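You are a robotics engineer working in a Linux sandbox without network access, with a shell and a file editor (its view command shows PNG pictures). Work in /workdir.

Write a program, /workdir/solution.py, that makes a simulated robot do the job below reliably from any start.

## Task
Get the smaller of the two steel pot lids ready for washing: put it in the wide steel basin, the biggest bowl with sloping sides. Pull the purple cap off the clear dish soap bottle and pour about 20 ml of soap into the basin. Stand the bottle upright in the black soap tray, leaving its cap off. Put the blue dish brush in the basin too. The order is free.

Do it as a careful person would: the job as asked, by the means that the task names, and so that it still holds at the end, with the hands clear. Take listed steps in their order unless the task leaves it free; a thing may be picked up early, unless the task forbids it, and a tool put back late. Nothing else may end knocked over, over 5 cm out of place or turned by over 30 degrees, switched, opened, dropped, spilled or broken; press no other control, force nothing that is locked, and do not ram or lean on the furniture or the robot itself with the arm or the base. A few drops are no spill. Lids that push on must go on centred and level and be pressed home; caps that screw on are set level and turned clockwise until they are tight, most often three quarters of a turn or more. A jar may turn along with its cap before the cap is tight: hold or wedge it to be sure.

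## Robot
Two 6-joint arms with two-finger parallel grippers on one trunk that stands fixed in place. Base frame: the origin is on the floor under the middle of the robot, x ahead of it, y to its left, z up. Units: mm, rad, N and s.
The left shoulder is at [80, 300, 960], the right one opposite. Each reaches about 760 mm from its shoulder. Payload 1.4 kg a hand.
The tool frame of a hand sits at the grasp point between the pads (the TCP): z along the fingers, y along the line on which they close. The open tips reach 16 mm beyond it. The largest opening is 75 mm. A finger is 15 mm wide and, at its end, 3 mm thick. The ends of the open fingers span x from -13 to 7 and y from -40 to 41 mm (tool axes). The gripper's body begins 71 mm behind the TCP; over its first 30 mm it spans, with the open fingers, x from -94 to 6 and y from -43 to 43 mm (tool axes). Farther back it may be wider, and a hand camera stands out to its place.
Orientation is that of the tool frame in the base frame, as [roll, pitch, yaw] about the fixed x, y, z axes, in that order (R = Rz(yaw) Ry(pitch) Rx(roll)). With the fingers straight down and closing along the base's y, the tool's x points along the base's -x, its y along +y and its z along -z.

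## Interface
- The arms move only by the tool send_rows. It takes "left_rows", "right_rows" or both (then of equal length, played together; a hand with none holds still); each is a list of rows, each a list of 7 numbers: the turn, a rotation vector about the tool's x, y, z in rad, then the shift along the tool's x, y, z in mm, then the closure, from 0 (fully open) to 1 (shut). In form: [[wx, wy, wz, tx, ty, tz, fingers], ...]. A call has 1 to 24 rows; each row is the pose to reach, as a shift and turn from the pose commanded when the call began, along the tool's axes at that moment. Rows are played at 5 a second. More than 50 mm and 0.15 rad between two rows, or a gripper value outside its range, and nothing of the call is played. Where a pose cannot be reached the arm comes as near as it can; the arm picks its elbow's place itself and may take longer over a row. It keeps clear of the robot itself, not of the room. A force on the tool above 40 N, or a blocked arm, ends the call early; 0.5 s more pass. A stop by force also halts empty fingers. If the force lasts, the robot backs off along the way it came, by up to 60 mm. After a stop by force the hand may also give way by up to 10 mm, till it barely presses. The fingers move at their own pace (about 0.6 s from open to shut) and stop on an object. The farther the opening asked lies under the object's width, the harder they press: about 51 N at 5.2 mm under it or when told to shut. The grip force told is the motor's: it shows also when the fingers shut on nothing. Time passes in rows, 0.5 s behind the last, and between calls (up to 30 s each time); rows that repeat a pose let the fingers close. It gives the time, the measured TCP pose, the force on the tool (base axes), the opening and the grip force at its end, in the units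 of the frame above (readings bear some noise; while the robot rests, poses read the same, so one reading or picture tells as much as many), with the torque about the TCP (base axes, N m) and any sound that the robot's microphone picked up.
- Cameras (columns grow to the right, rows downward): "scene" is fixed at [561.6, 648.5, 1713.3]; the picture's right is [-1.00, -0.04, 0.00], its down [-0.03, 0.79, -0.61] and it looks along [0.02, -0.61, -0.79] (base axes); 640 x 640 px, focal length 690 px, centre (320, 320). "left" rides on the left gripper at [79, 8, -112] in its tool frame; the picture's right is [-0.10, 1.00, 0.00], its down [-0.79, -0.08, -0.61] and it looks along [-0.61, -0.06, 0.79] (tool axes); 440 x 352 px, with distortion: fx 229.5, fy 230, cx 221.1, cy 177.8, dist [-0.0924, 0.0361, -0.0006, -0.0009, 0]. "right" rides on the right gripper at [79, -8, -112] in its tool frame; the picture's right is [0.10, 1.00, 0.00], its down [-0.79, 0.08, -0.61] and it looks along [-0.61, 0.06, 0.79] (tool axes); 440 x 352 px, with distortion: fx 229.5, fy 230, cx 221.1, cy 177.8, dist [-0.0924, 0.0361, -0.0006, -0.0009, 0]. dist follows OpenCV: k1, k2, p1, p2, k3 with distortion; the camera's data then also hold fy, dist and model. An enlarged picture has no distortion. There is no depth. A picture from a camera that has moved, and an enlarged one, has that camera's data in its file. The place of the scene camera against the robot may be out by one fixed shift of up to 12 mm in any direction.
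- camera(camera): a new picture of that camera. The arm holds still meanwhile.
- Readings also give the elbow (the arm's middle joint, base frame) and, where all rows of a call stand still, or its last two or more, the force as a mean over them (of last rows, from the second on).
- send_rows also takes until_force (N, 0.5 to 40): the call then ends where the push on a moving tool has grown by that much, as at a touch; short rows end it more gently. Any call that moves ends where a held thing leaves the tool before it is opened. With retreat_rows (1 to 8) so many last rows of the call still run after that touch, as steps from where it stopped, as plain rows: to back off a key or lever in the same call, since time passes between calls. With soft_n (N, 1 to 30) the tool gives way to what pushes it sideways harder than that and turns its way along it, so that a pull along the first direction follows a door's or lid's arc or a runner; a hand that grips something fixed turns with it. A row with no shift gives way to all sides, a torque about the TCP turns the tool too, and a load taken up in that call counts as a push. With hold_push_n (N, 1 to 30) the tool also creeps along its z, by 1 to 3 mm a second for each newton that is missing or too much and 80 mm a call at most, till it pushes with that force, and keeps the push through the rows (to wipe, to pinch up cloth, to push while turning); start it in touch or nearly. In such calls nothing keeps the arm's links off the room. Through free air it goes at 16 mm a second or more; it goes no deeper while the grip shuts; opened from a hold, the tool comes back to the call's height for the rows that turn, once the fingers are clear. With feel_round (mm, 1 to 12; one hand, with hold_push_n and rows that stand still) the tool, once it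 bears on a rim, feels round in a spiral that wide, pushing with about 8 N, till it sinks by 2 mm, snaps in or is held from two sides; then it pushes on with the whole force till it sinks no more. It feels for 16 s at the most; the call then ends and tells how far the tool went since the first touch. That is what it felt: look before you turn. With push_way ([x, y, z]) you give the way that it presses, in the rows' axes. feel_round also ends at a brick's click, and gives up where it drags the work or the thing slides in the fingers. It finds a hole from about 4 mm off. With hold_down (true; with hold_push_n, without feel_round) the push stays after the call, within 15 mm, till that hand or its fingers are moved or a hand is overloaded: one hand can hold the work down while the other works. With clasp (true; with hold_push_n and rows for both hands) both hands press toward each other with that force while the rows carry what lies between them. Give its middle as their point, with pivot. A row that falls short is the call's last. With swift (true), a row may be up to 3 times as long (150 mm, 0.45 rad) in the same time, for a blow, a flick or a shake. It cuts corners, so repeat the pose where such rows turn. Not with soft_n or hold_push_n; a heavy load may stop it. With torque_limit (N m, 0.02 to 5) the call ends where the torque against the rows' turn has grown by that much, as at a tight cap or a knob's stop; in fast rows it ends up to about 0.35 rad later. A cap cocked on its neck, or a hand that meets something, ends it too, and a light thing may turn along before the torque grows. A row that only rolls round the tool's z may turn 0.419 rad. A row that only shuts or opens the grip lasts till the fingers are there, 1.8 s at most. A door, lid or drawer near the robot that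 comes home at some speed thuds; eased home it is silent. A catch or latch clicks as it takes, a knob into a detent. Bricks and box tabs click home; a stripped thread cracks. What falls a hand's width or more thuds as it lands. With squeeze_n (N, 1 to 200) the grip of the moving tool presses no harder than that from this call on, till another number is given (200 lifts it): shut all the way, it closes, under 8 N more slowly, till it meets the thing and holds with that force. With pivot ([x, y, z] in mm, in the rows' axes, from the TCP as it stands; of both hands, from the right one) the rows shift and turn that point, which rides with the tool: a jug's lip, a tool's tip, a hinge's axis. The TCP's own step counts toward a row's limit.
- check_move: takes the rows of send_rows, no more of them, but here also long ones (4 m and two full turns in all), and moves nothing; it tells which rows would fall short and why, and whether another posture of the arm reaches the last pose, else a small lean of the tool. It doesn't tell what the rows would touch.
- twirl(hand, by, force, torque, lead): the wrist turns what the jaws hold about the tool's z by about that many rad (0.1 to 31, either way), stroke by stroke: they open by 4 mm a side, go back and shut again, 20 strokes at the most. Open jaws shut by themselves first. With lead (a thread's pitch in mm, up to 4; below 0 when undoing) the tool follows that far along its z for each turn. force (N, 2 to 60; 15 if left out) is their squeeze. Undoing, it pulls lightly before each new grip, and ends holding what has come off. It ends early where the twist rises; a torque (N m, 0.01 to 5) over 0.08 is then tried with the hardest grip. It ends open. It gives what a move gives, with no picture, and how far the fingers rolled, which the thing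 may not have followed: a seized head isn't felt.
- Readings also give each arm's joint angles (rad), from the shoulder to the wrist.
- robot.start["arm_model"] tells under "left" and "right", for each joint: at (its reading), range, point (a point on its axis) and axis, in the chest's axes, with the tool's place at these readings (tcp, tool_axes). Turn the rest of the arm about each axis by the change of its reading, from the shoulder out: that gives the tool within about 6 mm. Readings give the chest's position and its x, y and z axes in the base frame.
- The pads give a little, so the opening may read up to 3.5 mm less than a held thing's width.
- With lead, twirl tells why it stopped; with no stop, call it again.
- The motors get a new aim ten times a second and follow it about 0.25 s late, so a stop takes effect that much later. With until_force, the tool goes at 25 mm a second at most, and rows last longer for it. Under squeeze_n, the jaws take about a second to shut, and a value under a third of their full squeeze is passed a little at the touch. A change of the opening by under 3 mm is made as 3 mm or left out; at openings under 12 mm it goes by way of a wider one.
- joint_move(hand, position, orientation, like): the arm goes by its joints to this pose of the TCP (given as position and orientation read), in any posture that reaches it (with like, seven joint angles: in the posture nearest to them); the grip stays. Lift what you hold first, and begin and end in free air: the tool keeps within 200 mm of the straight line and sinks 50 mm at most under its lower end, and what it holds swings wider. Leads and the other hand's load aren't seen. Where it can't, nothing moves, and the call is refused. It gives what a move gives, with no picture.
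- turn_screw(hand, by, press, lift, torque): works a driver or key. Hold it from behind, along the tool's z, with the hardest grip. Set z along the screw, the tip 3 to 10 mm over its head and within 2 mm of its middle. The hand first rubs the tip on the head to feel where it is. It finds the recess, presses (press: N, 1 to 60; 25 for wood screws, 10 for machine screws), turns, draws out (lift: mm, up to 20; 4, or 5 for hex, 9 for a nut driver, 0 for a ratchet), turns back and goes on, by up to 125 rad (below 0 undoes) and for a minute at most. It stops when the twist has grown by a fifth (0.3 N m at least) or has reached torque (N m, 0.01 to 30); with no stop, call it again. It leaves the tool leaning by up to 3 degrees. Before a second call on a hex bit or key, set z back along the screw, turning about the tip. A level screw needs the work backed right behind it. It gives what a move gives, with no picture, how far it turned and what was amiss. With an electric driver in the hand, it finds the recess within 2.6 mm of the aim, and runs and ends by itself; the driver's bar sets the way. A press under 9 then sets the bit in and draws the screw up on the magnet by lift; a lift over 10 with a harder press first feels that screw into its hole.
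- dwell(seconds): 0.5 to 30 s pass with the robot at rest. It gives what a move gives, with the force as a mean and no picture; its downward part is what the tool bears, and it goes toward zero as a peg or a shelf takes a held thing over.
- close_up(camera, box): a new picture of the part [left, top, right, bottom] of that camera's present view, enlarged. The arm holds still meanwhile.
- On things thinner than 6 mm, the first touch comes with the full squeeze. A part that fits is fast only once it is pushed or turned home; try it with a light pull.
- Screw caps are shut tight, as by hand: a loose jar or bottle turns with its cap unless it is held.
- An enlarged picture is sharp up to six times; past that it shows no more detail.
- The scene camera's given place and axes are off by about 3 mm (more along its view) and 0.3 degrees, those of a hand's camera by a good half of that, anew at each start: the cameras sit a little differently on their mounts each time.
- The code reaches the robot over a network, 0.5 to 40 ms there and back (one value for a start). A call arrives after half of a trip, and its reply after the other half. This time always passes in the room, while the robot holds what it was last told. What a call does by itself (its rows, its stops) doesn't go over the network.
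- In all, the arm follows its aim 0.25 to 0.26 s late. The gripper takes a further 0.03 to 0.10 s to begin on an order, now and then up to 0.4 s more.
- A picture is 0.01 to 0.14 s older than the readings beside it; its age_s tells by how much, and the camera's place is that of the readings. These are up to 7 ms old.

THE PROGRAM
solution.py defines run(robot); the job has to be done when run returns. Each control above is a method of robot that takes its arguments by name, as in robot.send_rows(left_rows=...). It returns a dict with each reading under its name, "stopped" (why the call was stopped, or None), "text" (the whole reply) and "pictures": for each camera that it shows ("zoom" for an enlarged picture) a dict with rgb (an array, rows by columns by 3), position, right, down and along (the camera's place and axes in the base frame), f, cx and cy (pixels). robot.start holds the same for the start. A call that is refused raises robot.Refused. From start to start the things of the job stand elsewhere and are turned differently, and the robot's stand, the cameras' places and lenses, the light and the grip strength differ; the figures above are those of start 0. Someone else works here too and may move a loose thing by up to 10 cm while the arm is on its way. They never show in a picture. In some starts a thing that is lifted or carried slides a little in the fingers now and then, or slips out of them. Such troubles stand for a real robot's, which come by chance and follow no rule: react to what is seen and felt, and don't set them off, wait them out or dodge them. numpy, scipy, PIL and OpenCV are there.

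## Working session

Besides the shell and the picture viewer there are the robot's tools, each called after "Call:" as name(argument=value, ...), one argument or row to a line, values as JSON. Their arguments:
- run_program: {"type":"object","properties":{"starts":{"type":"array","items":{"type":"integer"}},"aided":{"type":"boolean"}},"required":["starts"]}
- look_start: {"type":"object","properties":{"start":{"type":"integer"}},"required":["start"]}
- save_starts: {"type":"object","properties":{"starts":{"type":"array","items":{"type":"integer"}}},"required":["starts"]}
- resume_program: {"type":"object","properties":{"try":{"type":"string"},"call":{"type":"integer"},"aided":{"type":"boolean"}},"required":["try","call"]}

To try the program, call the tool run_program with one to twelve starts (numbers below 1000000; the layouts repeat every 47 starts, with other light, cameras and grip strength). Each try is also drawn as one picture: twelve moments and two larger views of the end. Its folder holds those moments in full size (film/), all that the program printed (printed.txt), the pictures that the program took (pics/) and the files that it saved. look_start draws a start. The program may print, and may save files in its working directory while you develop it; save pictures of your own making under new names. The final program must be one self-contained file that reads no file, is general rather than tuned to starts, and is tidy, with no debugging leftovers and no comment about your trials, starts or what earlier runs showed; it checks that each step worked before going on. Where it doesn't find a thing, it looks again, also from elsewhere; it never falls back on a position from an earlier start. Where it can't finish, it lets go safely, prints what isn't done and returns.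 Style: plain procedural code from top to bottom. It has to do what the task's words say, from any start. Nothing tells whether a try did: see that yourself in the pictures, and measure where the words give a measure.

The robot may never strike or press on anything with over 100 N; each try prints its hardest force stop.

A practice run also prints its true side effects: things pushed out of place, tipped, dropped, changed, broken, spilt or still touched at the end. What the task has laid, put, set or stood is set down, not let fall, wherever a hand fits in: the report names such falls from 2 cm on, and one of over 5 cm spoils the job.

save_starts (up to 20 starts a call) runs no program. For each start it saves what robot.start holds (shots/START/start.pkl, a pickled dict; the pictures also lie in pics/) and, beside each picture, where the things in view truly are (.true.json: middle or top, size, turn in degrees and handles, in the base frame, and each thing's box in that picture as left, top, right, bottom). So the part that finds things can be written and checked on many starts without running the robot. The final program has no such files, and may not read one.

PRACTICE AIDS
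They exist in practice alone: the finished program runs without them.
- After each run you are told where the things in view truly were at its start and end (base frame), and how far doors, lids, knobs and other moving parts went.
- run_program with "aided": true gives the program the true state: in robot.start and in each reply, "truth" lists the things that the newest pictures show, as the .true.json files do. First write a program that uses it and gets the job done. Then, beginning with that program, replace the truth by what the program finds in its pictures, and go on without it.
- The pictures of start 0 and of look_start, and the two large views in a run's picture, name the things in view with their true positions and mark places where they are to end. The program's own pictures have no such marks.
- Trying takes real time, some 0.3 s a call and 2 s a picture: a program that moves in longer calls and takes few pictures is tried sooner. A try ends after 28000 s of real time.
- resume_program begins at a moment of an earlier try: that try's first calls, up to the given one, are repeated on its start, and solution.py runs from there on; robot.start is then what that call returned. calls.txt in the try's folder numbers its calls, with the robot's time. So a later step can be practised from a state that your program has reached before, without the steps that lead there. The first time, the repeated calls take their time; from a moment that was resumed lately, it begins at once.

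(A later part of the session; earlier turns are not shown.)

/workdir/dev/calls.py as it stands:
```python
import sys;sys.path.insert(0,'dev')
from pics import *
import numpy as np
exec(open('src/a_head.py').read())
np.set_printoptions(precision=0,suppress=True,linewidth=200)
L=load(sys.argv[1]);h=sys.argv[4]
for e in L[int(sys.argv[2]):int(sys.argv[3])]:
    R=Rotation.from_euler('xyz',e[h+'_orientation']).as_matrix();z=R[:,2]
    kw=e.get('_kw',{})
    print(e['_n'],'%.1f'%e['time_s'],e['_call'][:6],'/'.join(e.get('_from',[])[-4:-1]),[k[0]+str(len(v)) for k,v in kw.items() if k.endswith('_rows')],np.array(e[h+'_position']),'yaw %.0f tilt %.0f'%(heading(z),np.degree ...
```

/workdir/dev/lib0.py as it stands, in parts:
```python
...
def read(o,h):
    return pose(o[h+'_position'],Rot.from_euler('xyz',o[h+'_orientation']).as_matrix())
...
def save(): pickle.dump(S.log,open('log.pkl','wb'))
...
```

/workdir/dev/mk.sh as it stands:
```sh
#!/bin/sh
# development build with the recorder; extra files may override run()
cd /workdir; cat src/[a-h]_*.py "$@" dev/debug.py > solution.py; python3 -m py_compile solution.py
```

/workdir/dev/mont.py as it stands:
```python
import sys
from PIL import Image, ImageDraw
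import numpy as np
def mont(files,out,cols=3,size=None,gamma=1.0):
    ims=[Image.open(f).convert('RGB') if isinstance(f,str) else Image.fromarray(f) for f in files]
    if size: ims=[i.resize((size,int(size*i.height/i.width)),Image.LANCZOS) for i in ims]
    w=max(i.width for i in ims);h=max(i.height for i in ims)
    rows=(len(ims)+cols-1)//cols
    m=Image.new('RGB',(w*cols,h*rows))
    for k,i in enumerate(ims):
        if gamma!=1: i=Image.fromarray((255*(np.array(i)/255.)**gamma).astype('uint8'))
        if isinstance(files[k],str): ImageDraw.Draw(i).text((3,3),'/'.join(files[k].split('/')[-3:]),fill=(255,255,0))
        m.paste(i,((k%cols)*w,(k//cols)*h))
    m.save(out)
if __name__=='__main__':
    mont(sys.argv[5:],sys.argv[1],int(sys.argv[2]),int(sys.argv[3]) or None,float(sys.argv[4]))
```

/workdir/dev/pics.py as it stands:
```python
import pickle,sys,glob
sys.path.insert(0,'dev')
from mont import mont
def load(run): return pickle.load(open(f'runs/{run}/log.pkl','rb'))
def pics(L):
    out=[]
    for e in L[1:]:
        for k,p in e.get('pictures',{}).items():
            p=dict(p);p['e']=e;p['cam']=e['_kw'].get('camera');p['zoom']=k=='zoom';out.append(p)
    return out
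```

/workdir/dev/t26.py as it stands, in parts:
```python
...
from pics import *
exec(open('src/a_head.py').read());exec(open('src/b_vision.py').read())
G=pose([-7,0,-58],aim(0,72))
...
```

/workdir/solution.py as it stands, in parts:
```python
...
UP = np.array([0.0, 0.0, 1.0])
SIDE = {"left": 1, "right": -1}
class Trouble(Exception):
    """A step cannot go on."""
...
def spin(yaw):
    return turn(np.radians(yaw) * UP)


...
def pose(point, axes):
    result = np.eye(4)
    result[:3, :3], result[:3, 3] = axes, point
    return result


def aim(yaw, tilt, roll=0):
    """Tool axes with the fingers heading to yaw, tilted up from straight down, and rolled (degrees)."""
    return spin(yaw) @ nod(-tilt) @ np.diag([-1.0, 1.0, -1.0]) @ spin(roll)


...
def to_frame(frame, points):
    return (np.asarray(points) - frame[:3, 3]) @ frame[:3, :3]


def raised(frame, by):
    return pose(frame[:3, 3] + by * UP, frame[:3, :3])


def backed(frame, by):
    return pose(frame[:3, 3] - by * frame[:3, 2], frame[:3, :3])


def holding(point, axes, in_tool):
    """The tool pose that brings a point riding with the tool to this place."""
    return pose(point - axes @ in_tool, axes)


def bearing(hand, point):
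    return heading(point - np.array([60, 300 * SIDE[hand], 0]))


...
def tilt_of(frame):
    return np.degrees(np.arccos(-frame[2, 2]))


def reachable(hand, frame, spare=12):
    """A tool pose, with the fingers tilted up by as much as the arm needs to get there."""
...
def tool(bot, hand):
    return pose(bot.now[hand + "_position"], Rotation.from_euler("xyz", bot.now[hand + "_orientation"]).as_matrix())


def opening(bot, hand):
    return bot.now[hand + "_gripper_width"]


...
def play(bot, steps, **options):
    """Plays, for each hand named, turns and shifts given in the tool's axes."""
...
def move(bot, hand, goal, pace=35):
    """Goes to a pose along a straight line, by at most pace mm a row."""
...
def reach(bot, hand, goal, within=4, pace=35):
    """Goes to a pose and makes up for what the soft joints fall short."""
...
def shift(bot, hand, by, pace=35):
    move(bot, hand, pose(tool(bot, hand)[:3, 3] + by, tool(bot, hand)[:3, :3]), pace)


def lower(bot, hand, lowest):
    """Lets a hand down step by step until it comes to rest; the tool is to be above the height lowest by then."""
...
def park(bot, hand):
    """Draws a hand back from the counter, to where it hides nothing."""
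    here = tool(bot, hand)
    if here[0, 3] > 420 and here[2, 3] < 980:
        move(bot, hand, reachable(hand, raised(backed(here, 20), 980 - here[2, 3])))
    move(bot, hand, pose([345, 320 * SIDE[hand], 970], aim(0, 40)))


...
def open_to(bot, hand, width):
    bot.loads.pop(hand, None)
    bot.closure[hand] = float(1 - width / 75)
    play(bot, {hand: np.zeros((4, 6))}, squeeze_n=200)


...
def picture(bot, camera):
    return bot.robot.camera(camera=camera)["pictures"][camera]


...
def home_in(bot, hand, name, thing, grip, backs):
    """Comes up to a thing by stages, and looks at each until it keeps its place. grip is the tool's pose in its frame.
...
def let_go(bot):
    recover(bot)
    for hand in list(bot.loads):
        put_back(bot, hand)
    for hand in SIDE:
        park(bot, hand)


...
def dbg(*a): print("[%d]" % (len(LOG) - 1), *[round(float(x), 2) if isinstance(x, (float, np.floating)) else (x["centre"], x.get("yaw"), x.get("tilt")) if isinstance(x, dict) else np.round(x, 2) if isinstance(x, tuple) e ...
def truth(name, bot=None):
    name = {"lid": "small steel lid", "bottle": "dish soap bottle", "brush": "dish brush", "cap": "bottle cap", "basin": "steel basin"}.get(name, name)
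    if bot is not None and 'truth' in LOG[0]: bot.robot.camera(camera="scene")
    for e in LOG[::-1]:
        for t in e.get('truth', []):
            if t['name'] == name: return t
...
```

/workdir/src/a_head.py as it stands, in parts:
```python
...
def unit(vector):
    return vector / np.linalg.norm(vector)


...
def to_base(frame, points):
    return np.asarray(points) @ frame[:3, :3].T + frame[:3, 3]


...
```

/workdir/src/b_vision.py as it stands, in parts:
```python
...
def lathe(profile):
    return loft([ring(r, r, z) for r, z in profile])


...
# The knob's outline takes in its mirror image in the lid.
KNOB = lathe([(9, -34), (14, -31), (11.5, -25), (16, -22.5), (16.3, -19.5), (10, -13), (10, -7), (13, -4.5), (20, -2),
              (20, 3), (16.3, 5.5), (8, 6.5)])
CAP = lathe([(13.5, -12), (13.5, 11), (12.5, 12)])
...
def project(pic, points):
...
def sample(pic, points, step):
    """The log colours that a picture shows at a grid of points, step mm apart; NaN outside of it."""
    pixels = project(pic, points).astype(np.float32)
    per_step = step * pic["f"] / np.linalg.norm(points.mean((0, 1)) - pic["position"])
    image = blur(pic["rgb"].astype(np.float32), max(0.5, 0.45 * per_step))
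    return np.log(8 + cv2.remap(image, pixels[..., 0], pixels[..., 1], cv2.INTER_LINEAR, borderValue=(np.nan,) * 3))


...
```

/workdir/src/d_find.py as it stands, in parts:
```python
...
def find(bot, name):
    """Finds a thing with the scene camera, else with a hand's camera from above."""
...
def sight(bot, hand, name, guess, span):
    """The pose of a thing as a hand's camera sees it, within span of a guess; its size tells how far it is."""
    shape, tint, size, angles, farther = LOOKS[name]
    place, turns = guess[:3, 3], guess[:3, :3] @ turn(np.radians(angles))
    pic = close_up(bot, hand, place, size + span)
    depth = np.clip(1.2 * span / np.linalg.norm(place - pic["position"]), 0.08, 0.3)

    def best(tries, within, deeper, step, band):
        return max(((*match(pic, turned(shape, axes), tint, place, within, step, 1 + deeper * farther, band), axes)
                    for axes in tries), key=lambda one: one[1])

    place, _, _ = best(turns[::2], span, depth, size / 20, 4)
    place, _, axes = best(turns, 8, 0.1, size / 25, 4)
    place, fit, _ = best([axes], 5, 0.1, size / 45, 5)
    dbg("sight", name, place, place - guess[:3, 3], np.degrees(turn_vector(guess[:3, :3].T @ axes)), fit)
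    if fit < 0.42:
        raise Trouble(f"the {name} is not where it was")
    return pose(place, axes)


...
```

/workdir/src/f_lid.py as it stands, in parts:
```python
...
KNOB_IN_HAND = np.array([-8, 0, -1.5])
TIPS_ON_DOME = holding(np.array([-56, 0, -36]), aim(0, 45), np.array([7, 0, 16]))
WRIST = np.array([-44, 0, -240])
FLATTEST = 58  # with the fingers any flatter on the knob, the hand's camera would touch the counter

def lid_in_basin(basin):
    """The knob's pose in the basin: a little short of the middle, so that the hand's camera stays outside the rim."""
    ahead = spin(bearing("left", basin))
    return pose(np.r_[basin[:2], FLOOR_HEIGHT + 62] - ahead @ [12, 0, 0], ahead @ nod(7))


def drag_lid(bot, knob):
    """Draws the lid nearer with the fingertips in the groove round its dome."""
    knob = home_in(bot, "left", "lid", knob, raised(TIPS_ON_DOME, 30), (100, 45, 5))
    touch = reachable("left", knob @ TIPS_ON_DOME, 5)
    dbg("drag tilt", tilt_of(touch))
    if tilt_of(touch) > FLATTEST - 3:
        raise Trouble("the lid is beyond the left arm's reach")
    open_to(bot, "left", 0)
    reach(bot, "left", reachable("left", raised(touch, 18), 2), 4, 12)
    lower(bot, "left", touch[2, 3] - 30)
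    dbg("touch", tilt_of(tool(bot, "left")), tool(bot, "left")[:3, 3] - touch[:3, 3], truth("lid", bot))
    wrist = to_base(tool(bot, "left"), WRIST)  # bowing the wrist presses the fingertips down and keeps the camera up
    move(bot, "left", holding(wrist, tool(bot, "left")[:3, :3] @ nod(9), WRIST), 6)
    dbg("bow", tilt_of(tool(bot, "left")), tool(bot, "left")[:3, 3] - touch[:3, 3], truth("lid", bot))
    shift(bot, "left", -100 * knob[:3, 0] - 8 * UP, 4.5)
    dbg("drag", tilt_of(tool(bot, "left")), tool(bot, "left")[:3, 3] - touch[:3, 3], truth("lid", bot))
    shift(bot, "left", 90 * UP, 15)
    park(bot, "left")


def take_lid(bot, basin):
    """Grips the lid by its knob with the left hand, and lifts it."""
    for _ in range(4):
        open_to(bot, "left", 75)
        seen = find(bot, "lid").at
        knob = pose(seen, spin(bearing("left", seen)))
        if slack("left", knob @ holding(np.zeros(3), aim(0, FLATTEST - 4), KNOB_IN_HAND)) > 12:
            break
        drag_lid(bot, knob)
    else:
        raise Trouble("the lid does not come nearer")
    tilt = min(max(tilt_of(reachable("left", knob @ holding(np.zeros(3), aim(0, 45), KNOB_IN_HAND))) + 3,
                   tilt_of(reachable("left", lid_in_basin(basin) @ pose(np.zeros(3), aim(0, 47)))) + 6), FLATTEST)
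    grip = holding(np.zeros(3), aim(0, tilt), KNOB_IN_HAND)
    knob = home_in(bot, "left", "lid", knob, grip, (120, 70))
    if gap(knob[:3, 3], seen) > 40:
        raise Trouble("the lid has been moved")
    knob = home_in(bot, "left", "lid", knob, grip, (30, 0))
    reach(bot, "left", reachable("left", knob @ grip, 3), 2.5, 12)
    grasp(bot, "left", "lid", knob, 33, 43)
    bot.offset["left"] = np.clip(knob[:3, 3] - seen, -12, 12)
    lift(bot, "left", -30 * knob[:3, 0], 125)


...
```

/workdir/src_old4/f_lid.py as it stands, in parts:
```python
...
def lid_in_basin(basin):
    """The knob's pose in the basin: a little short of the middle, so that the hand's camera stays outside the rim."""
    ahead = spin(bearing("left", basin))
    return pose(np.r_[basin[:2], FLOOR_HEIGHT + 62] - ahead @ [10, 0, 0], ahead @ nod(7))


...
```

Call:
run_program(
  starts=[59,13,43,25,50],
  aided=true,
)

```text
start 59: the program ran to its end; ended at 22 s after 19 calls; force stops 0; side effects: none; picture: runs/038_start59/film.png
truly, at the start (base frame, mm): small steel lid middle [793.0, 391.0, 887.0], turned 6.0 degrees; steel basin middle [690.0, 160.0, 905.0], turned -180.0 degrees; dish soap bottle middle [657.0, -16.0, 942.0], turned 175.0 degrees; black soap tray top [670.0, -220.0, 863.0], turned 180.0 degrees; dish brush middle [670.0, -80.0, 880.0], turned -180.0 degrees; soap tray middle [675.0, -219.0, 877.0], turned 180.0 degrees; scouring pad middle [696.0, -229.0, 870.0]; bottle cap middle [657.0, -16.0, 1015.0], turned 175.0 degrees
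truly, at the end (base frame, mm): small steel lid middle [830.0, 436.0, 887.0], turned 6.0 degrees; steel basin middle [690.0, 160.0, 905.0], turned -180.0 degrees; dish soap bottle middle [657.0, -16.0, 942.0], turned 175.0 degrees; black soap tray top [670.0, -220.0, 863.0], turned 180.0 degrees; dish brush middle [670.0, -80.0, 880.0], turned -180.0 degrees; lentil bowl middle [900.0, 625.0, 880.0], turned 180.0 degrees; soap tray middle [675.0, -219.0, 877.0], turned 180.0 degrees; scouring pad middle [696.0, -229.0, 870.0]; teaspoon middle [895.0, 25.0, 867.0], turned 174.0 degrees; bottle cap middle [657.0, -16.0, 1015.0], turned 175.0 degrees
FAILED ['drag_lid'] Trouble("the lid is beyond the left arm's reach") raise Trouble("the lid is beyond the left arm's reach")

start 13: the program ran to its end; ended at 17 s after 13 calls; force stops 0; side effects: none; picture: runs/038_start13/film.png
truly, at the start (base frame, mm): small steel lid middle [810.0, 334.0, 887.0], turned -105.0 degrees; steel basin middle [740.0, 60.0, 905.0], turned -180.0 degrees; dish soap bottle middle [700.0, -120.0, 942.0], turned 180.0 degrees; black soap tray top [720.0, -320.0, 863.0], turned 180.0 degrees; dish brush middle [720.0, -180.0, 880.0], turned -180.0 degrees; soap tray middle [725.0, -319.0, 877.0], turned 180.0 degrees; scouring pad middle [746.0, -329.0, 870.0]; bottle cap middle [700.0, -120.0, 1015.0], turned 180.0 degrees
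truly, at the end (base frame, mm): small steel lid middle [810.0, 334.0, 887.0], turned -105.0 degrees; steel basin middle [740.0, 60.0, 905.0], turned -180.0 degrees; dish soap bottle middle [700.0, -120.0, 942.0], turned 180.0 degrees; black soap tray top [720.0, -320.0, 863.0], turned 180.0 degrees; dish brush middle [720.0, -180.0, 880.0], turned -180.0 degrees; lentil bowl middle [950.0, 525.0, 880.0], turned 180.0 degrees; kitchen scale middle [750.0, 680.0, 869.0], turned -90.0 degrees; soap tray middle [725.0, -319.0, 877.0], turned 180.0 degrees; bottle cap middle [700.0, -120.0, 1015.0], turned 180.0 degrees; scouring pad middle [746.0, -329.0, 870.0]
FAILED ['drag_lid', 'home_in', 'sight'] Trouble('the lid is not where it was') raise Trouble(f"the {name} is not where it was")

start 43: the program ran to its end; ended at 54 s after 46 calls; force stops 0; side effects: none; picture: runs/038_start43/film.png
truly, at the start (base frame, mm): small steel lid middle [780.0, 374.0, 887.0], turned 159.0 degrees; steel basin middle [690.0, 110.0, 905.0], turned -180.0 degrees; dish soap bottle middle [720.0, -70.0, 942.0], turned -178.0 degrees; black soap tray top [670.0, -270.0, 863.0], turned 180.0 degrees; dish brush middle [670.0, -130.0, 880.0], turned -180.0 degrees; soap tray middle [675.0, -269.0, 877.0], turned 180.0 degrees; scouring pad middle [696.0, -279.0, 870.0]; bottle cap middle [720.0, -70.0, 1015.0], turned -178.0 degrees
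truly, at the end (base frame, mm): small steel lid middle [670.0, 354.0, 887.0], turned 155.0 degrees; steel basin middle [690.0, 110.0, 905.0], turned -180.0 degrees; dish soap bottle middle [720.0, -70.0, 942.0], turned -178.0 degrees; black soap tray top [670.0, -270.0, 863.0], turned 180.0 degrees; dish brush middle [670.0, -130.0, 880.0], turned -180.0 degrees; soap tray middle [675.0, -269.0, 877.0], turned 180.0 degrees; scouring pad middle [696.0, -279.0, 870.0]
truly, parts that move: kettle switch turns from 0 (shut) to 14 (open) degrees: 0 at the start, 0 to 0 on the way, 0 at the end; right low cupboard door turns from 0 (shut) to 108 (open) degrees: 0 at the start, 0 to 0 on the way, 0 at the end

start 25: the program ran to its end; ended at 48 s after 39 calls; force stops 0; side effects: none; picture: runs/038_start25/film.png
truly, at the start (base frame, mm): small steel lid middle [785.0, 341.0, 887.0], turned 4.0 degrees; steel basin middle [690.0, 110.0, 905.0], turned -180.0 degrees; dish soap bottle middle [628.0, -64.0, 942.0], turned -167.0 degrees; black soap tray top [670.0, -270.0, 863.0], turned 180.0 degrees; dish brush middle [670.0, -130.0, 880.0], turned -180.0 degrees; soap tray middle [675.0, -269.0, 877.0], turned 180.0 degrees; scouring pad middle [696.0, -279.0, 870.0]; bottle cap middle [628.0, -64.0, 1015.0], turned -167.0 degrees; kitchen scale tare button middle [614.0, 675.0, 879.0], slid to -0.0 (shut 0.0, open 2.0)
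truly, at the end (base frame, mm): small steel lid middle [665.0, 330.0, 887.0], turned -3.0 degrees; steel basin middle [690.0, 110.0, 905.0], turned -180.0 degrees; dish soap bottle middle [628.0, -64.0, 942.0], turned -167.0 degrees; black soap tray top [670.0, -270.0, 863.0], turned 180.0 degrees; dish brush middle [670.0, -130.0, 880.0], turned -180.0 degrees; soap tray middle [675.0, -269.0, 877.0], turned 180.0 degrees; scouring pad middle [696.0, -279.0, 870.0]; bottle cap middle [628.0, -64.0, 1015.0], turned -167.0 degrees
truly, parts that move: kitchen scale tare button slides from 0 (shut) to 2 (open) mm: -0 at the start, -0 to -0 on the way, -0 at the end; kettle switch turns from 0 (shut) to 14 (open) degrees: 0 at the start, 0 to 0 on the way, 0 at the end; right low cupboard door turns from 0 (shut) to 108 (open) degrees: 0 at the start, 0 to 0 on the way, 0 at the end

start 50: the program ran to its end; ended at 38 s after 28 calls; force stops 0; side effects: none; picture: runs/038_start50/film.png
truly, at the start (base frame, mm): small steel lid middle [772.0, 392.0, 887.0], turned -166.0 degrees; steel basin middle [740.0, 110.0, 905.0], turned -180.0 degrees; dish soap bottle middle [700.0, -70.0, 942.0], turned 180.0 degrees; black soap tray top [720.0, -270.0, 863.0], turned 180.0 degrees; dish brush middle [720.0, -130.0, 880.0], turned -180.0 degrees; soap tray middle [725.0, -269.0, 877.0], turned 180.0 degrees; scouring pad middle [746.0, -279.0, 870.0]; bottle cap middle [700.0, -70.0, 1015.0], turned 180.0 degrees
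truly, at the end (base frame, mm): small steel lid middle [763.0, 391.0, 887.0], turned -165.0 degrees; steel basin middle [740.0, 110.0, 905.0], turned -180.0 degrees; dish soap bottle middle [700.0, -70.0, 942.0], turned 180.0 degrees; black soap tray top [720.0, -270.0, 863.0], turned 180.0 degrees; dish brush middle [720.0, -130.0, 880.0], turned -180.0 degrees; soap tray middle [725.0, -269.0, 877.0], turned 180.0 degrees; scouring pad middle [746.0, -279.0, 870.0]; bottle cap middle [700.0, -70.0, 1015.0], turned 180.0 degrees
truly, parts that move: kitchen scale tare button slides from 0 (shut) to 2 (open) mm: -0 at the start, -0 to -0 on the way, -0 at the end; kettle switch turns from 0 (shut) to 14 (open) degrees: 0 at the start, 0 to 0 on the way, 0 at the end; right low cupboard door turns from 0 (shut) to 108 (open) degrees: 0 at the start, 0 to 0 on the way, 0 at the end
```

```bash
cd /workdir; for d in runs/038*; do echo $d; grep -a "sight\|drag\|touch\|bow\|lower" $d/dbg.txt | tail -n 7 | cut -c1-100; done
```

```text
runs/038_start13
[11] sight lid [789.9 329.  859.5] [-20.   -1.2 -48.5] [0. 0. 0.] 0.51
[13] sight lid [807.5 366.1 798.4] [ 17.6  37.1 -61.1] [ 9.  0. -0.] 0.31
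runs/038_start25
[20] sight lid [781.8 338.7 903.6] [5.8 1.5 0.8] [0. 0. 0.] 0.65
[23] sight lid [780.5 341.2 903.5] [-1.3  2.5 -0.1] [0. 0. 0.] 0.65
[23] drag tilt 47.08
[31] lower 26.39 [0.  8.8 5.2 4.9 0.3 0.1]
[32] touch 49.45 [ 7.4  1.1 -3.6] ([792.0, 341.0, 887.0], 5.0, 0)
[34] bow 45.65 [-7.8  0.7 -7.8] ([785.0, 342.0, 887.0], 4.0, 0)
[36] drag 45.54 [-103.1   -4.    -8.6] ([689.0, 331.0, 887.0], -4.0, 0)
runs/038_start43
[23] sight lid [782.4 372.7 891.7] [8.9 0.8 4.3] [0. 0. 0.] 0.67
[27] sight lid [782.6 372.8 891.3] [ 0.2  0.1 -0.4] [0. 0. 0.] 0.67
[27] drag tilt 47.0
[38] lower 31.56 [ 0.   5.5 -0.9  8.1  3.4  3.2  0.1]
[39] touch 48.99 [ 3.7 -0.1  1.6] ([783.0, 374.0, 887.0], 159.0, 0)
[41] bow 46.52 [-6.  -1.6 -3.2] ([783.0, 374.0, 887.0], 159.0, 0)
[43] drag 45.89 [-103.5  -10.8   -3.9] ([690.0, 355.0, 887.0], 154.0, 0)
runs/038_start50
[13] sight lid [771.  394.5 913.5] [-11.3  -0.6   1.8] [0. 0. 0.] 0.69
[15] sight lid [768.4 393.6 914. ] [-2.7 -0.9  0.5] [0. 0. 0.] 0.7
[15] drag tilt 46.0
[20] lower 29.34 [ 0.  15.7  0.3  0. ]
[21] touch 46.81 [ 3.5  0.9 -0.7] ([774.0, 392.0, 887.0], -166.0, 0)
[23] bow 41.14 [-17.7  -1.9  -5.5] ([771.0, 392.0, 887.0], -165.0, 0)
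[25] drag 37.93 [-125.   -15.4  -29.3] ([763.0, 391.0, 887.0], -165.0, 0)
runs/038_start59
[12] sight lid [799.2 399.1 924. ] [ 3.2  2.1 16. ] [0. 0. 0.] 0.66
[14] sight lid [820.6 442.  927.8] [21.3 42.9  3.8] [-3.  0. -0.] 0.66
[16] sight lid [821.3 443.4 928.3] [0.7 1.4 0.5] [ 3.  0. -0.] 0.68
[19] sight lid [825.4 440.4 927. ] [ 4.2 -3.  -1.4] [0. 0. 0.] 0.68
[19] drag tilt 63.0
```

```bash
cd /workdir; cat > dev/x.py <<'EOF'


def run(robot):
    bot = SimpleNamespace(robot=robot, now=robot.start, closure={hand: 0.0 for hand in SIDE}, loads={}, touched=set(),
                          offset={hand: np.zeros(3) for hand in SIDE}, mishaps=0)
    bot.first = {hand: tool(bot, hand) for hand in SIDE}
    knob = pose([825.4, 440.4, 927.], spin(10.4))
    for roll in (90,):
        top = holding(np.array([0, 0, 7]), aim(0, 70, roll), np.array([0, -3, 14]))
        open_to(bot, "left", 75)
        move(bot, "left", reachable("left", raised(backed(knob @ top, 100), 40), 3))
        knob = home_in(bot, "left", "lid", knob, raised(top, 25), (60, 20))
        dbg(tool(bot, "left")[:3, :3], tilt_of(tool(bot, "left")), truth("lid", bot))
        open_to(bot, "left", 0)
        touch = reachable("left", knob @ top, 5)
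        reach(bot, "left", reachable("left", raised(touch, 18), 2), 4, 12)
        lower(bot, "left", touch[2, 3] - 30)
        picture(bot, "left")
        dbg("touch", tilt_of(tool(bot, "left")), tool(bot, "left")[:3, 3] - touch[:3, 3], truth("lid", bot))
        shift(bot, "left", -15 * UP, 4.5)
        for k in range(3):
            shift(bot, "left", -30 * knob[:3, 0] - 3 * UP, 4.5)
            dbg("drag", tilt_of(tool(bot, "left")), tool(bot, "left")[:3, 3] - touch[:3, 3], truth("lid", bot))
        shift(bot, "left", 90 * UP, 15)
EOF
dev/mk.sh dev/x.py; python3 -c "
import solution as S
print(S.aim(0,70,90).round(2))
import sys;sys.path.insert(0,'dev')
from pics import *
P=pics(load('038_start13'))
mont([p['rgb'] for p in P[-2:]],'view/a.png',2,400,0.8)
"; python3 dev/calls.py 038_start13 5 14 left | cut -c1-110
```

```text
[[-0.   0.3  0.9]
 [ 1.   0.   0. ]
 [-0.   0.9 -0.3]]
5 8.1 send_r recover/withdraw/move ['r6'] [347. 320. 976.] yaw 1 tilt 41 w 74.9 g 0.0 F [ 3. -0.  2.] 
6 10.0 send_r withdraw/park/move ['r7'] [347. 320. 976.] yaw 1 tilt 41 w 74.9 g 0.0 F [ 2. -1.  2.] 
7 10.7 send_r let_go/park/move ['l1'] [344. 320. 969.] yaw 0 tilt 40 w 74.9 g 0.0 F [ 3. -0.  2.] 
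8 11.6 send_r let_go/park/move ['r1'] [344. 321. 969.] yaw 0 tilt 40 w 74.9 g 0.1 F [ 2. -0.  1.] 
9 11.6 camera run/run/find [] [344. 321. 969.] yaw 0 tilt 40 w 74.9 g 0.1 F [ 2. -0.  1.] 
10 14.8 send_r home_in/reach/move ['l11'] [674. 325. 991.] yaw 1 tilt 45 w 74.9 g 0.1 F [-5.  1. -2.] 
11 14.8 close_ drag_lid/home_in/sight [] [674. 325. 991.] yaw 1 tilt 45 w 74.9 g 0.1 F [-5.  1. -2.] 
12 16.7 send_r home_in/reach/move ['l2'] [660. 323. 939.] yaw 2 tilt 46 w 74.9 g 0.0 F [4. 1. 1.] 
13 16.7 close_ drag_lid/home_in/sight [] [660. 323. 939.] yaw 2 tilt 46 w 74.9 g 0.0 F [4. 1. 1.] 
```

Call:
resume_program(
  try="038_start59",
  call=19,
  aided=true,
)

```text
start 59: the program ran to its end; ended at 60 s after 40 calls; force stops 0; side effects: none; picture: runs/039_start59/film.png
truly, at the start (base frame, mm): small steel lid middle [793.0, 391.0, 887.0], turned 6.0 degrees; steel basin middle [690.0, 160.0, 905.0], turned -180.0 degrees; dish soap bottle middle [657.0, -16.0, 942.0], turned 175.0 degrees; black soap tray top [670.0, -220.0, 863.0], turned 180.0 degrees; dish brush middle [670.0, -80.0, 880.0], turned -180.0 degrees; soap tray middle [675.0, -219.0, 877.0], turned 180.0 degrees; scouring pad middle [696.0, -229.0, 870.0]; bottle cap middle [657.0, -16.0, 1015.0], turned 175.0 degrees
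truly, at the end (base frame, mm): small steel lid middle [826.0, 436.0, 887.0], turned 6.0 degrees; steel basin middle [690.0, 160.0, 905.0], turned -180.0 degrees; dish soap bottle middle [657.0, -16.0, 942.0], turned 175.0 degrees; black soap tray top [670.0, -220.0, 863.0], turned 180.0 degrees; dish brush middle [670.0, -80.0, 880.0], turned -180.0 degrees; lentil bowl middle [900.0, 625.0, 880.0], turned 180.0 degrees; soap tray middle [675.0, -219.0, 877.0], turned 180.0 degrees; scouring pad middle [696.0, -229.0, 870.0]; teaspoon middle [895.0, 25.0, 867.0], turned 174.0 degrees; bottle cap middle [657.0, -16.0, 1015.0], turned 175.0 degrees
truly, parts that move: kettle switch turns from 0 (shut) to 14 (open) degrees: 0 at the start, 0 to 0 on the way, 0 at the end; kettle lid turns from 0 (shut) to 82 (open) degrees: -0 at the start, -0 to -0 on the way, -0 at the end
```

View /workdir/view/a.png

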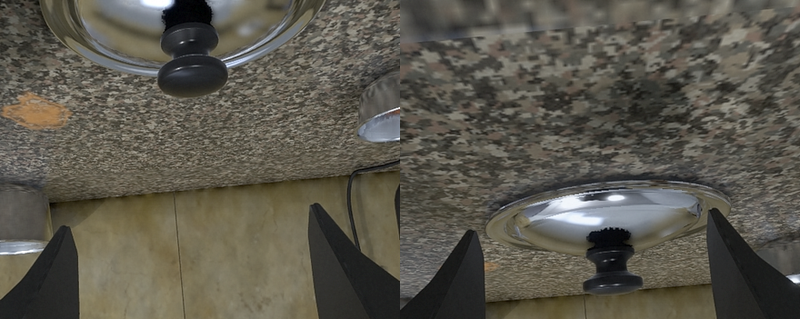

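```bash
cd /workdir; cat runs/039_start59/dbg.txt | cut -c1-130; python3 - <<'EOF'
import sys;sys.path.insert(0,'dev');sys.path.insert(0,'.')
from pics import *
import numpy as np, solution as S, cv2
ims=[]
P=pics(load('039_start59'))
for p in P[-5:-2]:
    if p['cam']=='scene':
        c=S.project(p,[770,430,890]).astype(int)
        ims.append(cv2.resize(p['rgb'][c[1]-80:c[1]+50,c[0]-70:c[0]+110],None,fx=3,fy=3,interpolation=cv2.INTER_CUBIC))
    else: ims.append(np.rot90(p['rgb'],-1))
mont(ims,'view/a.png',3,420,0.8)
EOF
```

```text
[5] sight lid [825.9 441.8 928.4] [0.5 1.4 1.4] [0. 0. 0.] 0.69
[9] sight lid [835.8 444.1 942.9] [ 9.9  2.3 14.5] [0. 0. 0.] 0.68
[13] short left 5.48
[14] sight lid [820.6 443.7 937.7] [-15.2  -0.4  -5.2] [ 3. -0. -0.] 0.56
[19] sight lid [821.6 440.1 932.5] [ 1.  -3.6 -5.2] [0. 0. 0.] 0.65
[20] [[-0.2  0.3  0.9]
 [ 1.   0.   0.2]
 [ 0.1  0.9 -0.3]] 70.54 ([830.0, 436.0, 887.0], 6.0, 0)
[26] lower 34.45 [ 0.  12.7 -0.1  3.6]
[28] touch 78.43 [ 1.2 -0.8  4.5] ([830.0, 436.0, 887.0], 6.0, 0)
[31] drag 79.75 [-25.5  -5.4 -16.3] ([826.0, 436.0, 887.0], 6.0, 0)
[33] drag 76.32 [-58.  -11.6 -40.1] ([826.0, 436.0, 887.0], 6.0, 0)
[35] drag 76.43 [-87.7 -17.3 -42.4] ([826.0, 436.0, 887.0], 6.0, 0)
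```

View /workdir/view/a.png

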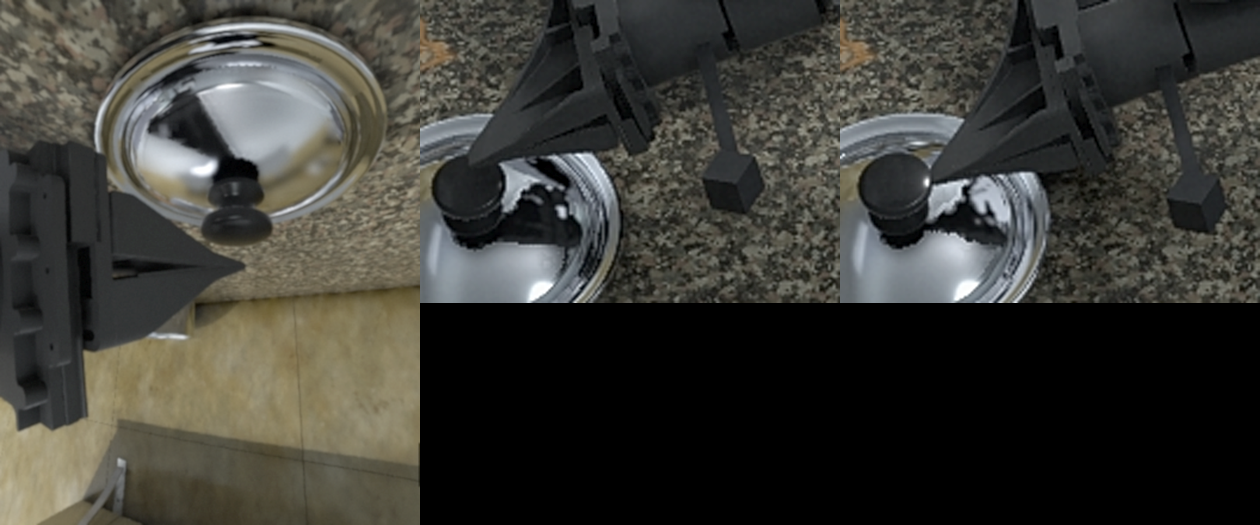

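```bash
cd /workdir; python3 - <<'EOF'
def sub(f,a,b,n=1):
    s=open(f).read(); assert a in s,(f,a); open(f,'w').write(s.replace(a,b) if n==0 else s.replace(a,b,n))
s=open('src/f_lid.py').read()
a=s.index('def drag_lid(');b=s.index('def take_lid(')
s=s[:a]+'''def drag_lid(bot, knob):
    """Draws a far lid nearer. The hand lies on its side, where it may be flat, and pinches the edge of the knob."""
    grip = holding(np.zeros(3), aim(-8, 70, 90), KNOB_AT_TIPS)
    move(bot, "left", reachable("left", raised(backed(knob @ grip, 150), 60)))
    open_to(bot, "left", 30)
    knob = home_in(bot, "left", "lid", knob, grip, (110, 50, 20, 0))
    dbg("at knob", to_frame(tool(bot, "left"), knob[:3, 3]), tilt_of(tool(bot, "left")), truth("lid", bot))
    bot.closure["left"] = 1.0
    play(bot, {"left": np.zeros((7, 6))}, squeeze_n=20)
    dbg("pinch", opening(bot, "left"), truth("lid", bot)); picture(bot, "left")
    if opening(bot, "left") > 4:
        shift(bot, "left", (knob[0, 3] - 690) * -knob[:3, 0], 6)
    dbg("drag", opening(bot, "left"), truth("lid", bot))
    open_to(bot, "left", 30)
    shift(bot, "left", -45 * knob[:3, 0], 12)
    shift(bot, "left", 80 * UP, 25)
    park(bot, "left")


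'''+s[b:]
s=s.replace('TIPS_ON_DOME = holding(np.array([-56, 0, -36]), aim(0, 45), np.array([7, 0, 16]))\nWRIST = np.array([-44, 0, -240])\n','KNOB_AT_TIPS = np.array([-3, 3, 26])\n')
open('src/f_lid.py','w').write(s)
s=open('src/d_find.py').read()
s=s.replace('''    if fit < 0.42:
        raise Trouble(f"the {name} is not where it was")
    return pose(place, axes)''','''    if fit > 0.45:
        return pose(place, axes)
    if span > 100:
        raise Trouble(f"the {name} is not where it was")
    return sight(bot, hand, name, guess, max(span + 50, 101))''')
open('src/d_find.py','w').write(s)
EOF
cat > dev/x.py <<'EOF'


def run(robot):
    bot = SimpleNamespace(robot=robot, now=robot.start, closure={hand: 0.0 for hand in SIDE}, loads={}, touched=set(),
                          offset={hand: np.zeros(3) for hand in SIDE}, mishaps=0)
    bot.first = {hand: tool(bot, hand) for hand in SIDE}
    let_go(bot)
    seen = find(bot, "lid").at
    drag_lid(bot, pose(seen, spin(bearing("left", seen))))
EOF
dev/mk.sh dev/x.py; grep -n KNOB_AT_TIPS solution.py
```

```text
840:KNOB_AT_TIPS = np.array([-3, 3, 26])
852:    grip = holding(np.zeros(3), aim(-8, 70, 90), KNOB_AT_TIPS)
```

Call:
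run_program(
  starts=[59,13,25],
  aided=true,
)

```text
start 59: the program ran to its end; ended at 39 s after 32 calls; force stops 0; side effects: none; picture: runs/040_start59/film.png
truly, at the start (base frame, mm): small steel lid middle [793.0, 391.0, 887.0], turned 6.0 degrees; steel basin middle [690.0, 160.0, 905.0], turned -180.0 degrees; dish soap bottle middle [657.0, -16.0, 942.0], turned 175.0 degrees; black soap tray top [670.0, -220.0, 863.0], turned 180.0 degrees; dish brush middle [670.0, -80.0, 880.0], turned -180.0 degrees; soap tray middle [675.0, -219.0, 877.0], turned 180.0 degrees; scouring pad middle [696.0, -229.0, 870.0]; bottle cap middle [657.0, -16.0, 1015.0], turned 175.0 degrees
truly, at the end (base frame, mm): small steel lid middle [791.0, 391.0, 887.0], turned 6.0 degrees; steel basin middle [690.0, 160.0, 905.0], turned -180.0 degrees; dish soap bottle middle [657.0, -16.0, 942.0], turned 175.0 degrees; black soap tray top [670.0, -220.0, 863.0], turned 180.0 degrees; dish brush middle [670.0, -80.0, 880.0], turned -180.0 degrees; soap tray middle [675.0, -219.0, 877.0], turned 180.0 degrees; scouring pad middle [696.0, -229.0, 870.0]; bottle cap middle [657.0, -16.0, 1015.0], turned 175.0 degrees

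start 13: the program ran to its end; ended at 38 s after 29 calls; force stops 0; side effects: none; picture: runs/040_start13/film.png
truly, at the start (base frame, mm): small steel lid middle [810.0, 334.0, 887.0], turned -105.0 degrees; steel basin middle [740.0, 60.0, 905.0], turned -180.0 degrees; dish soap bottle middle [700.0, -120.0, 942.0], turned 180.0 degrees; black soap tray top [720.0, -320.0, 863.0], turned 180.0 degrees; dish brush middle [720.0, -180.0, 880.0], turned -180.0 degrees; soap tray middle [725.0, -319.0, 877.0], turned 180.0 degrees; scouring pad middle [746.0, -329.0, 870.0]; bottle cap middle [700.0, -120.0, 1015.0], turned 180.0 degrees
truly, at the end (base frame, mm): small steel lid middle [806.0, 334.0, 887.0], turned -105.0 degrees; steel basin middle [740.0, 60.0, 905.0], turned -180.0 degrees; dish soap bottle middle [700.0, -120.0, 942.0], turned 180.0 degrees; black soap tray top [720.0, -320.0, 863.0], turned 180.0 degrees; dish brush middle [720.0, -180.0, 880.0], turned -180.0 degrees; soap tray middle [725.0, -319.0, 877.0], turned 180.0 degrees; bottle cap middle [700.0, -120.0, 1015.0], turned 180.0 degrees; scouring pad middle [746.0, -329.0, 870.0]
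truly, parts that move: right low cupboard door turns from 0 (shut) to 108 (open) degrees: 0 at the start, 0 to 0 on the way, 0 at the end

start 25: the program ran to its end; ended at 38 s after 31 calls; force stops 0; side effects: none; picture: runs/040_start25/film.png
truly, at the start (base frame, mm): small steel lid middle [785.0, 341.0, 887.0], turned 4.0 degrees; steel basin middle [690.0, 110.0, 905.0], turned -180.0 degrees; dish soap bottle middle [628.0, -64.0, 942.0], turned -167.0 degrees; black soap tray top [670.0, -270.0, 863.0], turned 180.0 degrees; dish brush middle [670.0, -130.0, 880.0], turned -180.0 degrees; soap tray middle [675.0, -269.0, 877.0], turned 180.0 degrees; scouring pad middle [696.0, -279.0, 870.0]; bottle cap middle [628.0, -64.0, 1015.0], turned -167.0 degrees; kitchen scale tare button middle [614.0, 675.0, 879.0], slid to -0.0 (shut 0.0, open 2.0)
truly, at the end (base frame, mm): small steel lid middle [775.0, 341.0, 887.0], turned 4.0 degrees; steel basin middle [690.0, 110.0, 905.0], turned -180.0 degrees; dish soap bottle middle [628.0, -64.0, 942.0], turned -167.0 degrees; black soap tray top [670.0, -270.0, 863.0], turned 180.0 degrees; dish brush middle [670.0, -130.0, 880.0], turned -180.0 degrees; soap tray middle [675.0, -269.0, 877.0], turned 180.0 degrees; scouring pad middle [696.0, -279.0, 870.0]; bottle cap middle [628.0, -64.0, 1015.0], turned -167.0 degrees
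truly, parts that move: kitchen scale tare button slides from 0 (shut) to 2 (open) mm: -0 at the start, -0 to -0 on the way, -0 at the end; kettle switch turns from 0 (shut) to 14 (open) degrees: 0 at the start, 0 to 0 on the way, 0 at the end
```

```bash
cd /workdir; for d in runs/040*; do echo $d; cat $d/dbg.txt | tail -n 16 | cut -c1-100; done
```

```text
runs/040_start13
[9] find lid [809.8 330.2 908. ] 0 0.83
[13] sight lid [807.3 338.3 887.9] [ -2.5   8.1 -20.1] [0. 0. 0.] 0.57
[15] sight lid [805.8 339.  891.2] [-1.5  0.7  3.4] [3. 0. 0.] 0.58
[17] sight lid [807.6 338.7 892.1] [ 1.7 -0.3  0.9] [0. 0. 0.] 0.57
[19] sight lid [811.  336.5 891.6] [ 3.4 -2.2 -0.6] [ 3. -0.  0.] 0.49
[20] at knob [-6.3  4.9 29.4] 69.62 ([810.0, 334.0, 887.0], -105.0, 0)
[22] pinch 0.0 ([810.0, 334.0, 887.0], -105.0, 0)
[24] drag 0.0 ([810.0, 334.0, 887.0], -105.0, 0)
runs/040_start25
[9] find lid [787.4 340.  908. ] 0 0.81
[13] sight lid [782.3 336.3 902. ] [-5.  -3.6 -6. ] [9. 0. 0.] 0.65
[16] sight lid [780.6 337.  904.9] [-1.7  0.7  2.8] [0. 0. 0.] 0.6
[19] sight lid [781.3 338.6 904.5] [ 0.7  1.6 -0.4] [0. 0. 0.] 0.57
[21] sight lid [782.  337.5 904.9] [ 0.7 -1.2  0.4] [ 3.  0. -0.] 0.57
[22] at knob [-3.1  2.  26.9] 69.18 ([785.0, 341.0, 887.0], 4.0, 0)
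[24] pinch 0.0 ([785.0, 341.0, 887.0], 4.0, 0)
[26] drag 0.0 ([785.0, 341.0, 887.0], 4.0, 0)
runs/040_start59
[9] find lid [796. 397. 908.] 0 0.74
[13] sight lid [781.  395.7 931.6] [-15.1  -1.3  23.6] [0. 0. 0.] 0.73
[16] sight lid [781.5 395.  933.2] [ 0.5 -0.6  1.6] [0. 0. 0.] 0.73
[19] sight lid [779.9 395.9 929.9] [-1.6  0.9 -3.3] [ 3. -0. -0.] 0.66
[21] sight lid [779.3 396.5 928.6] [-0.6  0.6 -1.3] [0. 0. 0.] 0.63
[23] sight lid [777.4 397.1 927.7] [-1.9  0.6 -0.9] [ 3.  0. -0.] 0.57
[24] at knob [-2.9  1.5 24.3] 69.62 ([793.0, 391.0, 887.0], 6.0, 0)
[26] pinch 0.0 ([794.0, 391.0, 887.0], 6.0, 0)
[28] drag 0.0 ([794.0, 391.0, 887.0], 6.0, 0)
```

```bash
cd /workdir; python3 - <<'EOF'
import sys;sys.path.insert(0,'dev');sys.path.insert(0,'.')
from pics import *
import numpy as np, solution as S, cv2
ims=[];b=[]
for r in ('59','13','25'):
    P=[p for p in pics(load('040_start'+r)) if p['cam']=='left']
    ims.append(np.rot90(P[-2]['rgb'],1)); b.append(np.rot90(P[-1]['rgb'][90:220,170:310],1))
mont(ims+b,'view/a.png',3,330,0.7)
EOF
```

```text
(no output)
```

View /workdir/view/a.png

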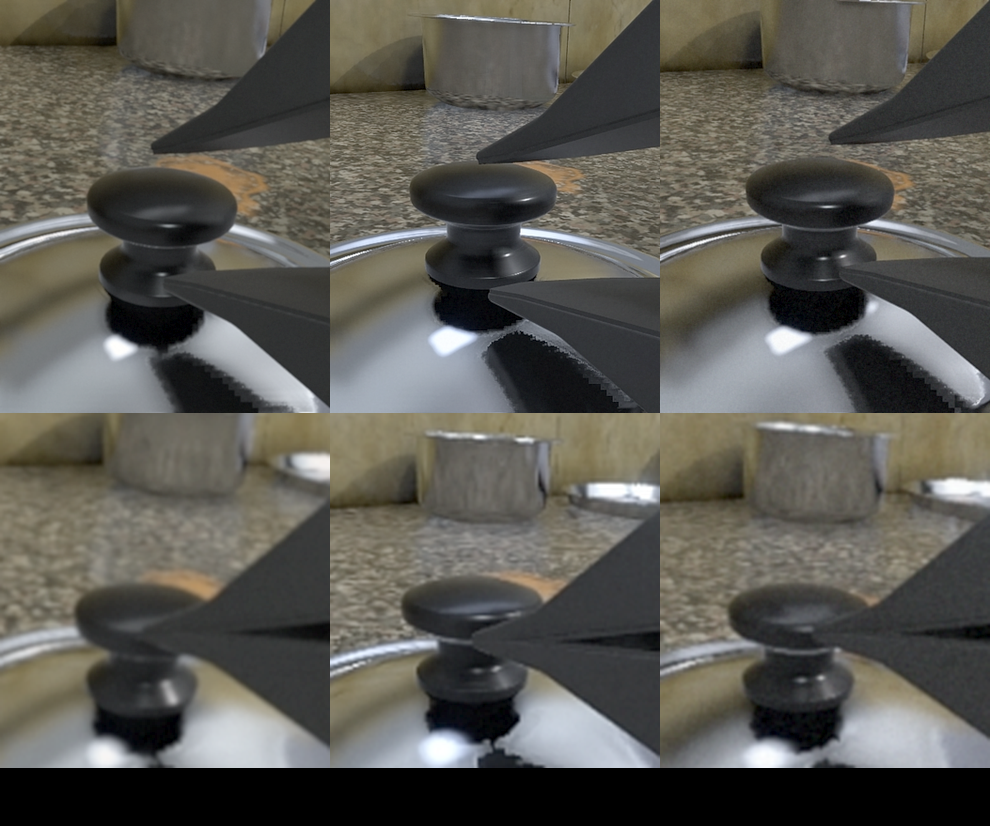

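```bash
cd /workdir; python3 - <<'EOF'
import sys;sys.path.insert(0,'dev');sys.path.insert(0,'.')
from pics import *
import numpy as np, solution as S, cv2
np.set_printoptions(precision=1,suppress=True)
p=pics(load('037_start59'))[-1]
c=np.array([796,397,908.])
al=S.unit(c-p['position']);rt=S.unit(np.cross(al,S.UP));dn=np.cross(al,rt)
u,v=np.meshgrid(np.arange(-40,40,.1),np.arange(-30,30,.1))
im=S.sample(p,c+u[...,None]*rt+v[...,None]*dn,.1).mean(-1)
best=0
for row in range(200,400,5):
    d=np.nonzero(im[row]<4.35)[0]
    g=np.gradient(cv2.GaussianBlur(im[row][None].astype(np.float32),(0,0),3)[0])
    l=g[:400].argmin();r=400+g[400:].argmax()
    print('%.1f'%((r-l)*.1),end=' ')
print()
# fingertips in the hand picture
from scipy.spatial.transform import Rotation as R
P=[p for p in pics(load('040_start25')) if p['cam']=='left']
p=P[-2];e=p['e'];T=S.pose(e['left_position'],R.from_euler('xyz',e['left_orientation']).as_matrix())
im=(255*(p['rgb']/255)**.6).astype(np.uint8).copy();im=cv2.resize(im,None,fx=2,fy=2)
w=e['left_gripper_width']/2
for x in (5,-8):
  for z in (16,6,-4):
    for y in (-w,w):
        q=(2*S.project(p,S.to_base(T,[x,y,z]))+.5).astype(int);cv2.circle(im,tuple(int(a) for a in q),3,(255,0,0) if x==5 else (0,255,0),-1)
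for part in S.KNOB:
    for q in 2*S.project(p,part+[782.,337.5,904.9])+.5: cv2.circle(im,tuple(int(a) for a in q),1,(255,255,0),-1)
from PIL import Image
Image.fromarray(np.rot90(im,1)[100:700,100:]).save('view/a.png')
EOF
```

```text
35.0 35.8 36.6 37.1 37.7 38.2 38.6 39.0 39.4 39.9 40.1 40.4 40.5 40.7 40.9 41.1 41.2 41.2 41.2 41.2 41.0 40.9 40.9 40.7 40.6 40.4 40.1 39.9 39.5 39.2 38.8 38.4 37.6 37.0 37.2 36.6 36.0 35.3 34.6 33.8 
```

View /workdir/view/a.png

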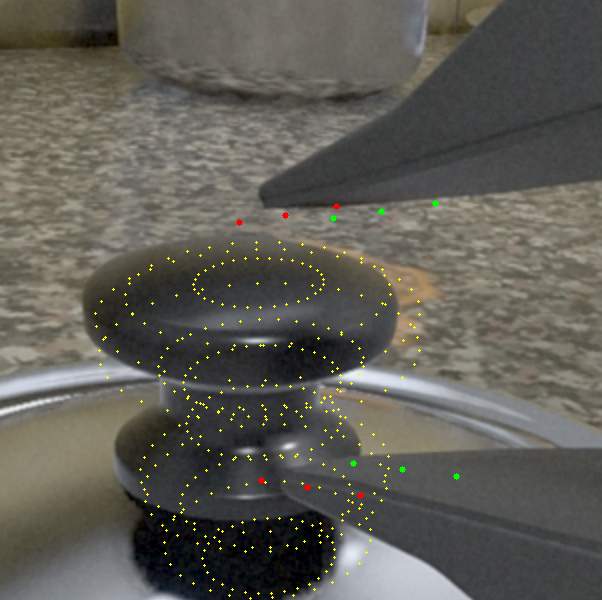

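```bash
cd /workdir; python3 - <<'EOF'
def sub(f,a,b,n=1):
    s=open(f).read(); assert a in s,(f,a); open(f,'w').write(s.replace(a,b) if n==0 else s.replace(a,b,n))
sub('src/b_vision.py','''KNOB = lathe([(9, -34), (14, -31), (11.5, -25), (16, -22.5), (16.3, -19.5), (10, -13), (10, -7), (13, -4.5), (20, -2),
              (20, 3), (16.3, 5.5), (8, 6.5)])''','''KNOB = lathe([(9.3, -35), (14.4, -32), (11.8, -25.8), (16.5, -23.2), (16.8, -20), (10.3, -13.4), (10.3, -7.2),
              (13.4, -4.6), (20.6, -2), (20.6, 3), (16.8, 5.7), (8.2, 6.7)])''')
sub('src/f_lid.py','np.array([-3, 3, 26])','np.array([-3, 2, 20])')
sub('src/f_lid.py','''grip, (110, 50, 20, 0))
''','''grip, (110, 55, 25))
    reach(bot, "left", reachable("left", knob @ grip, 3), 4, 8)
''')
sub('src/f_lid.py','ahead @ [12, 0, 0]','ahead @ [10, 0, 0]')
EOF
dev/mk.sh dev/x.py
```

```text
(no output)
```

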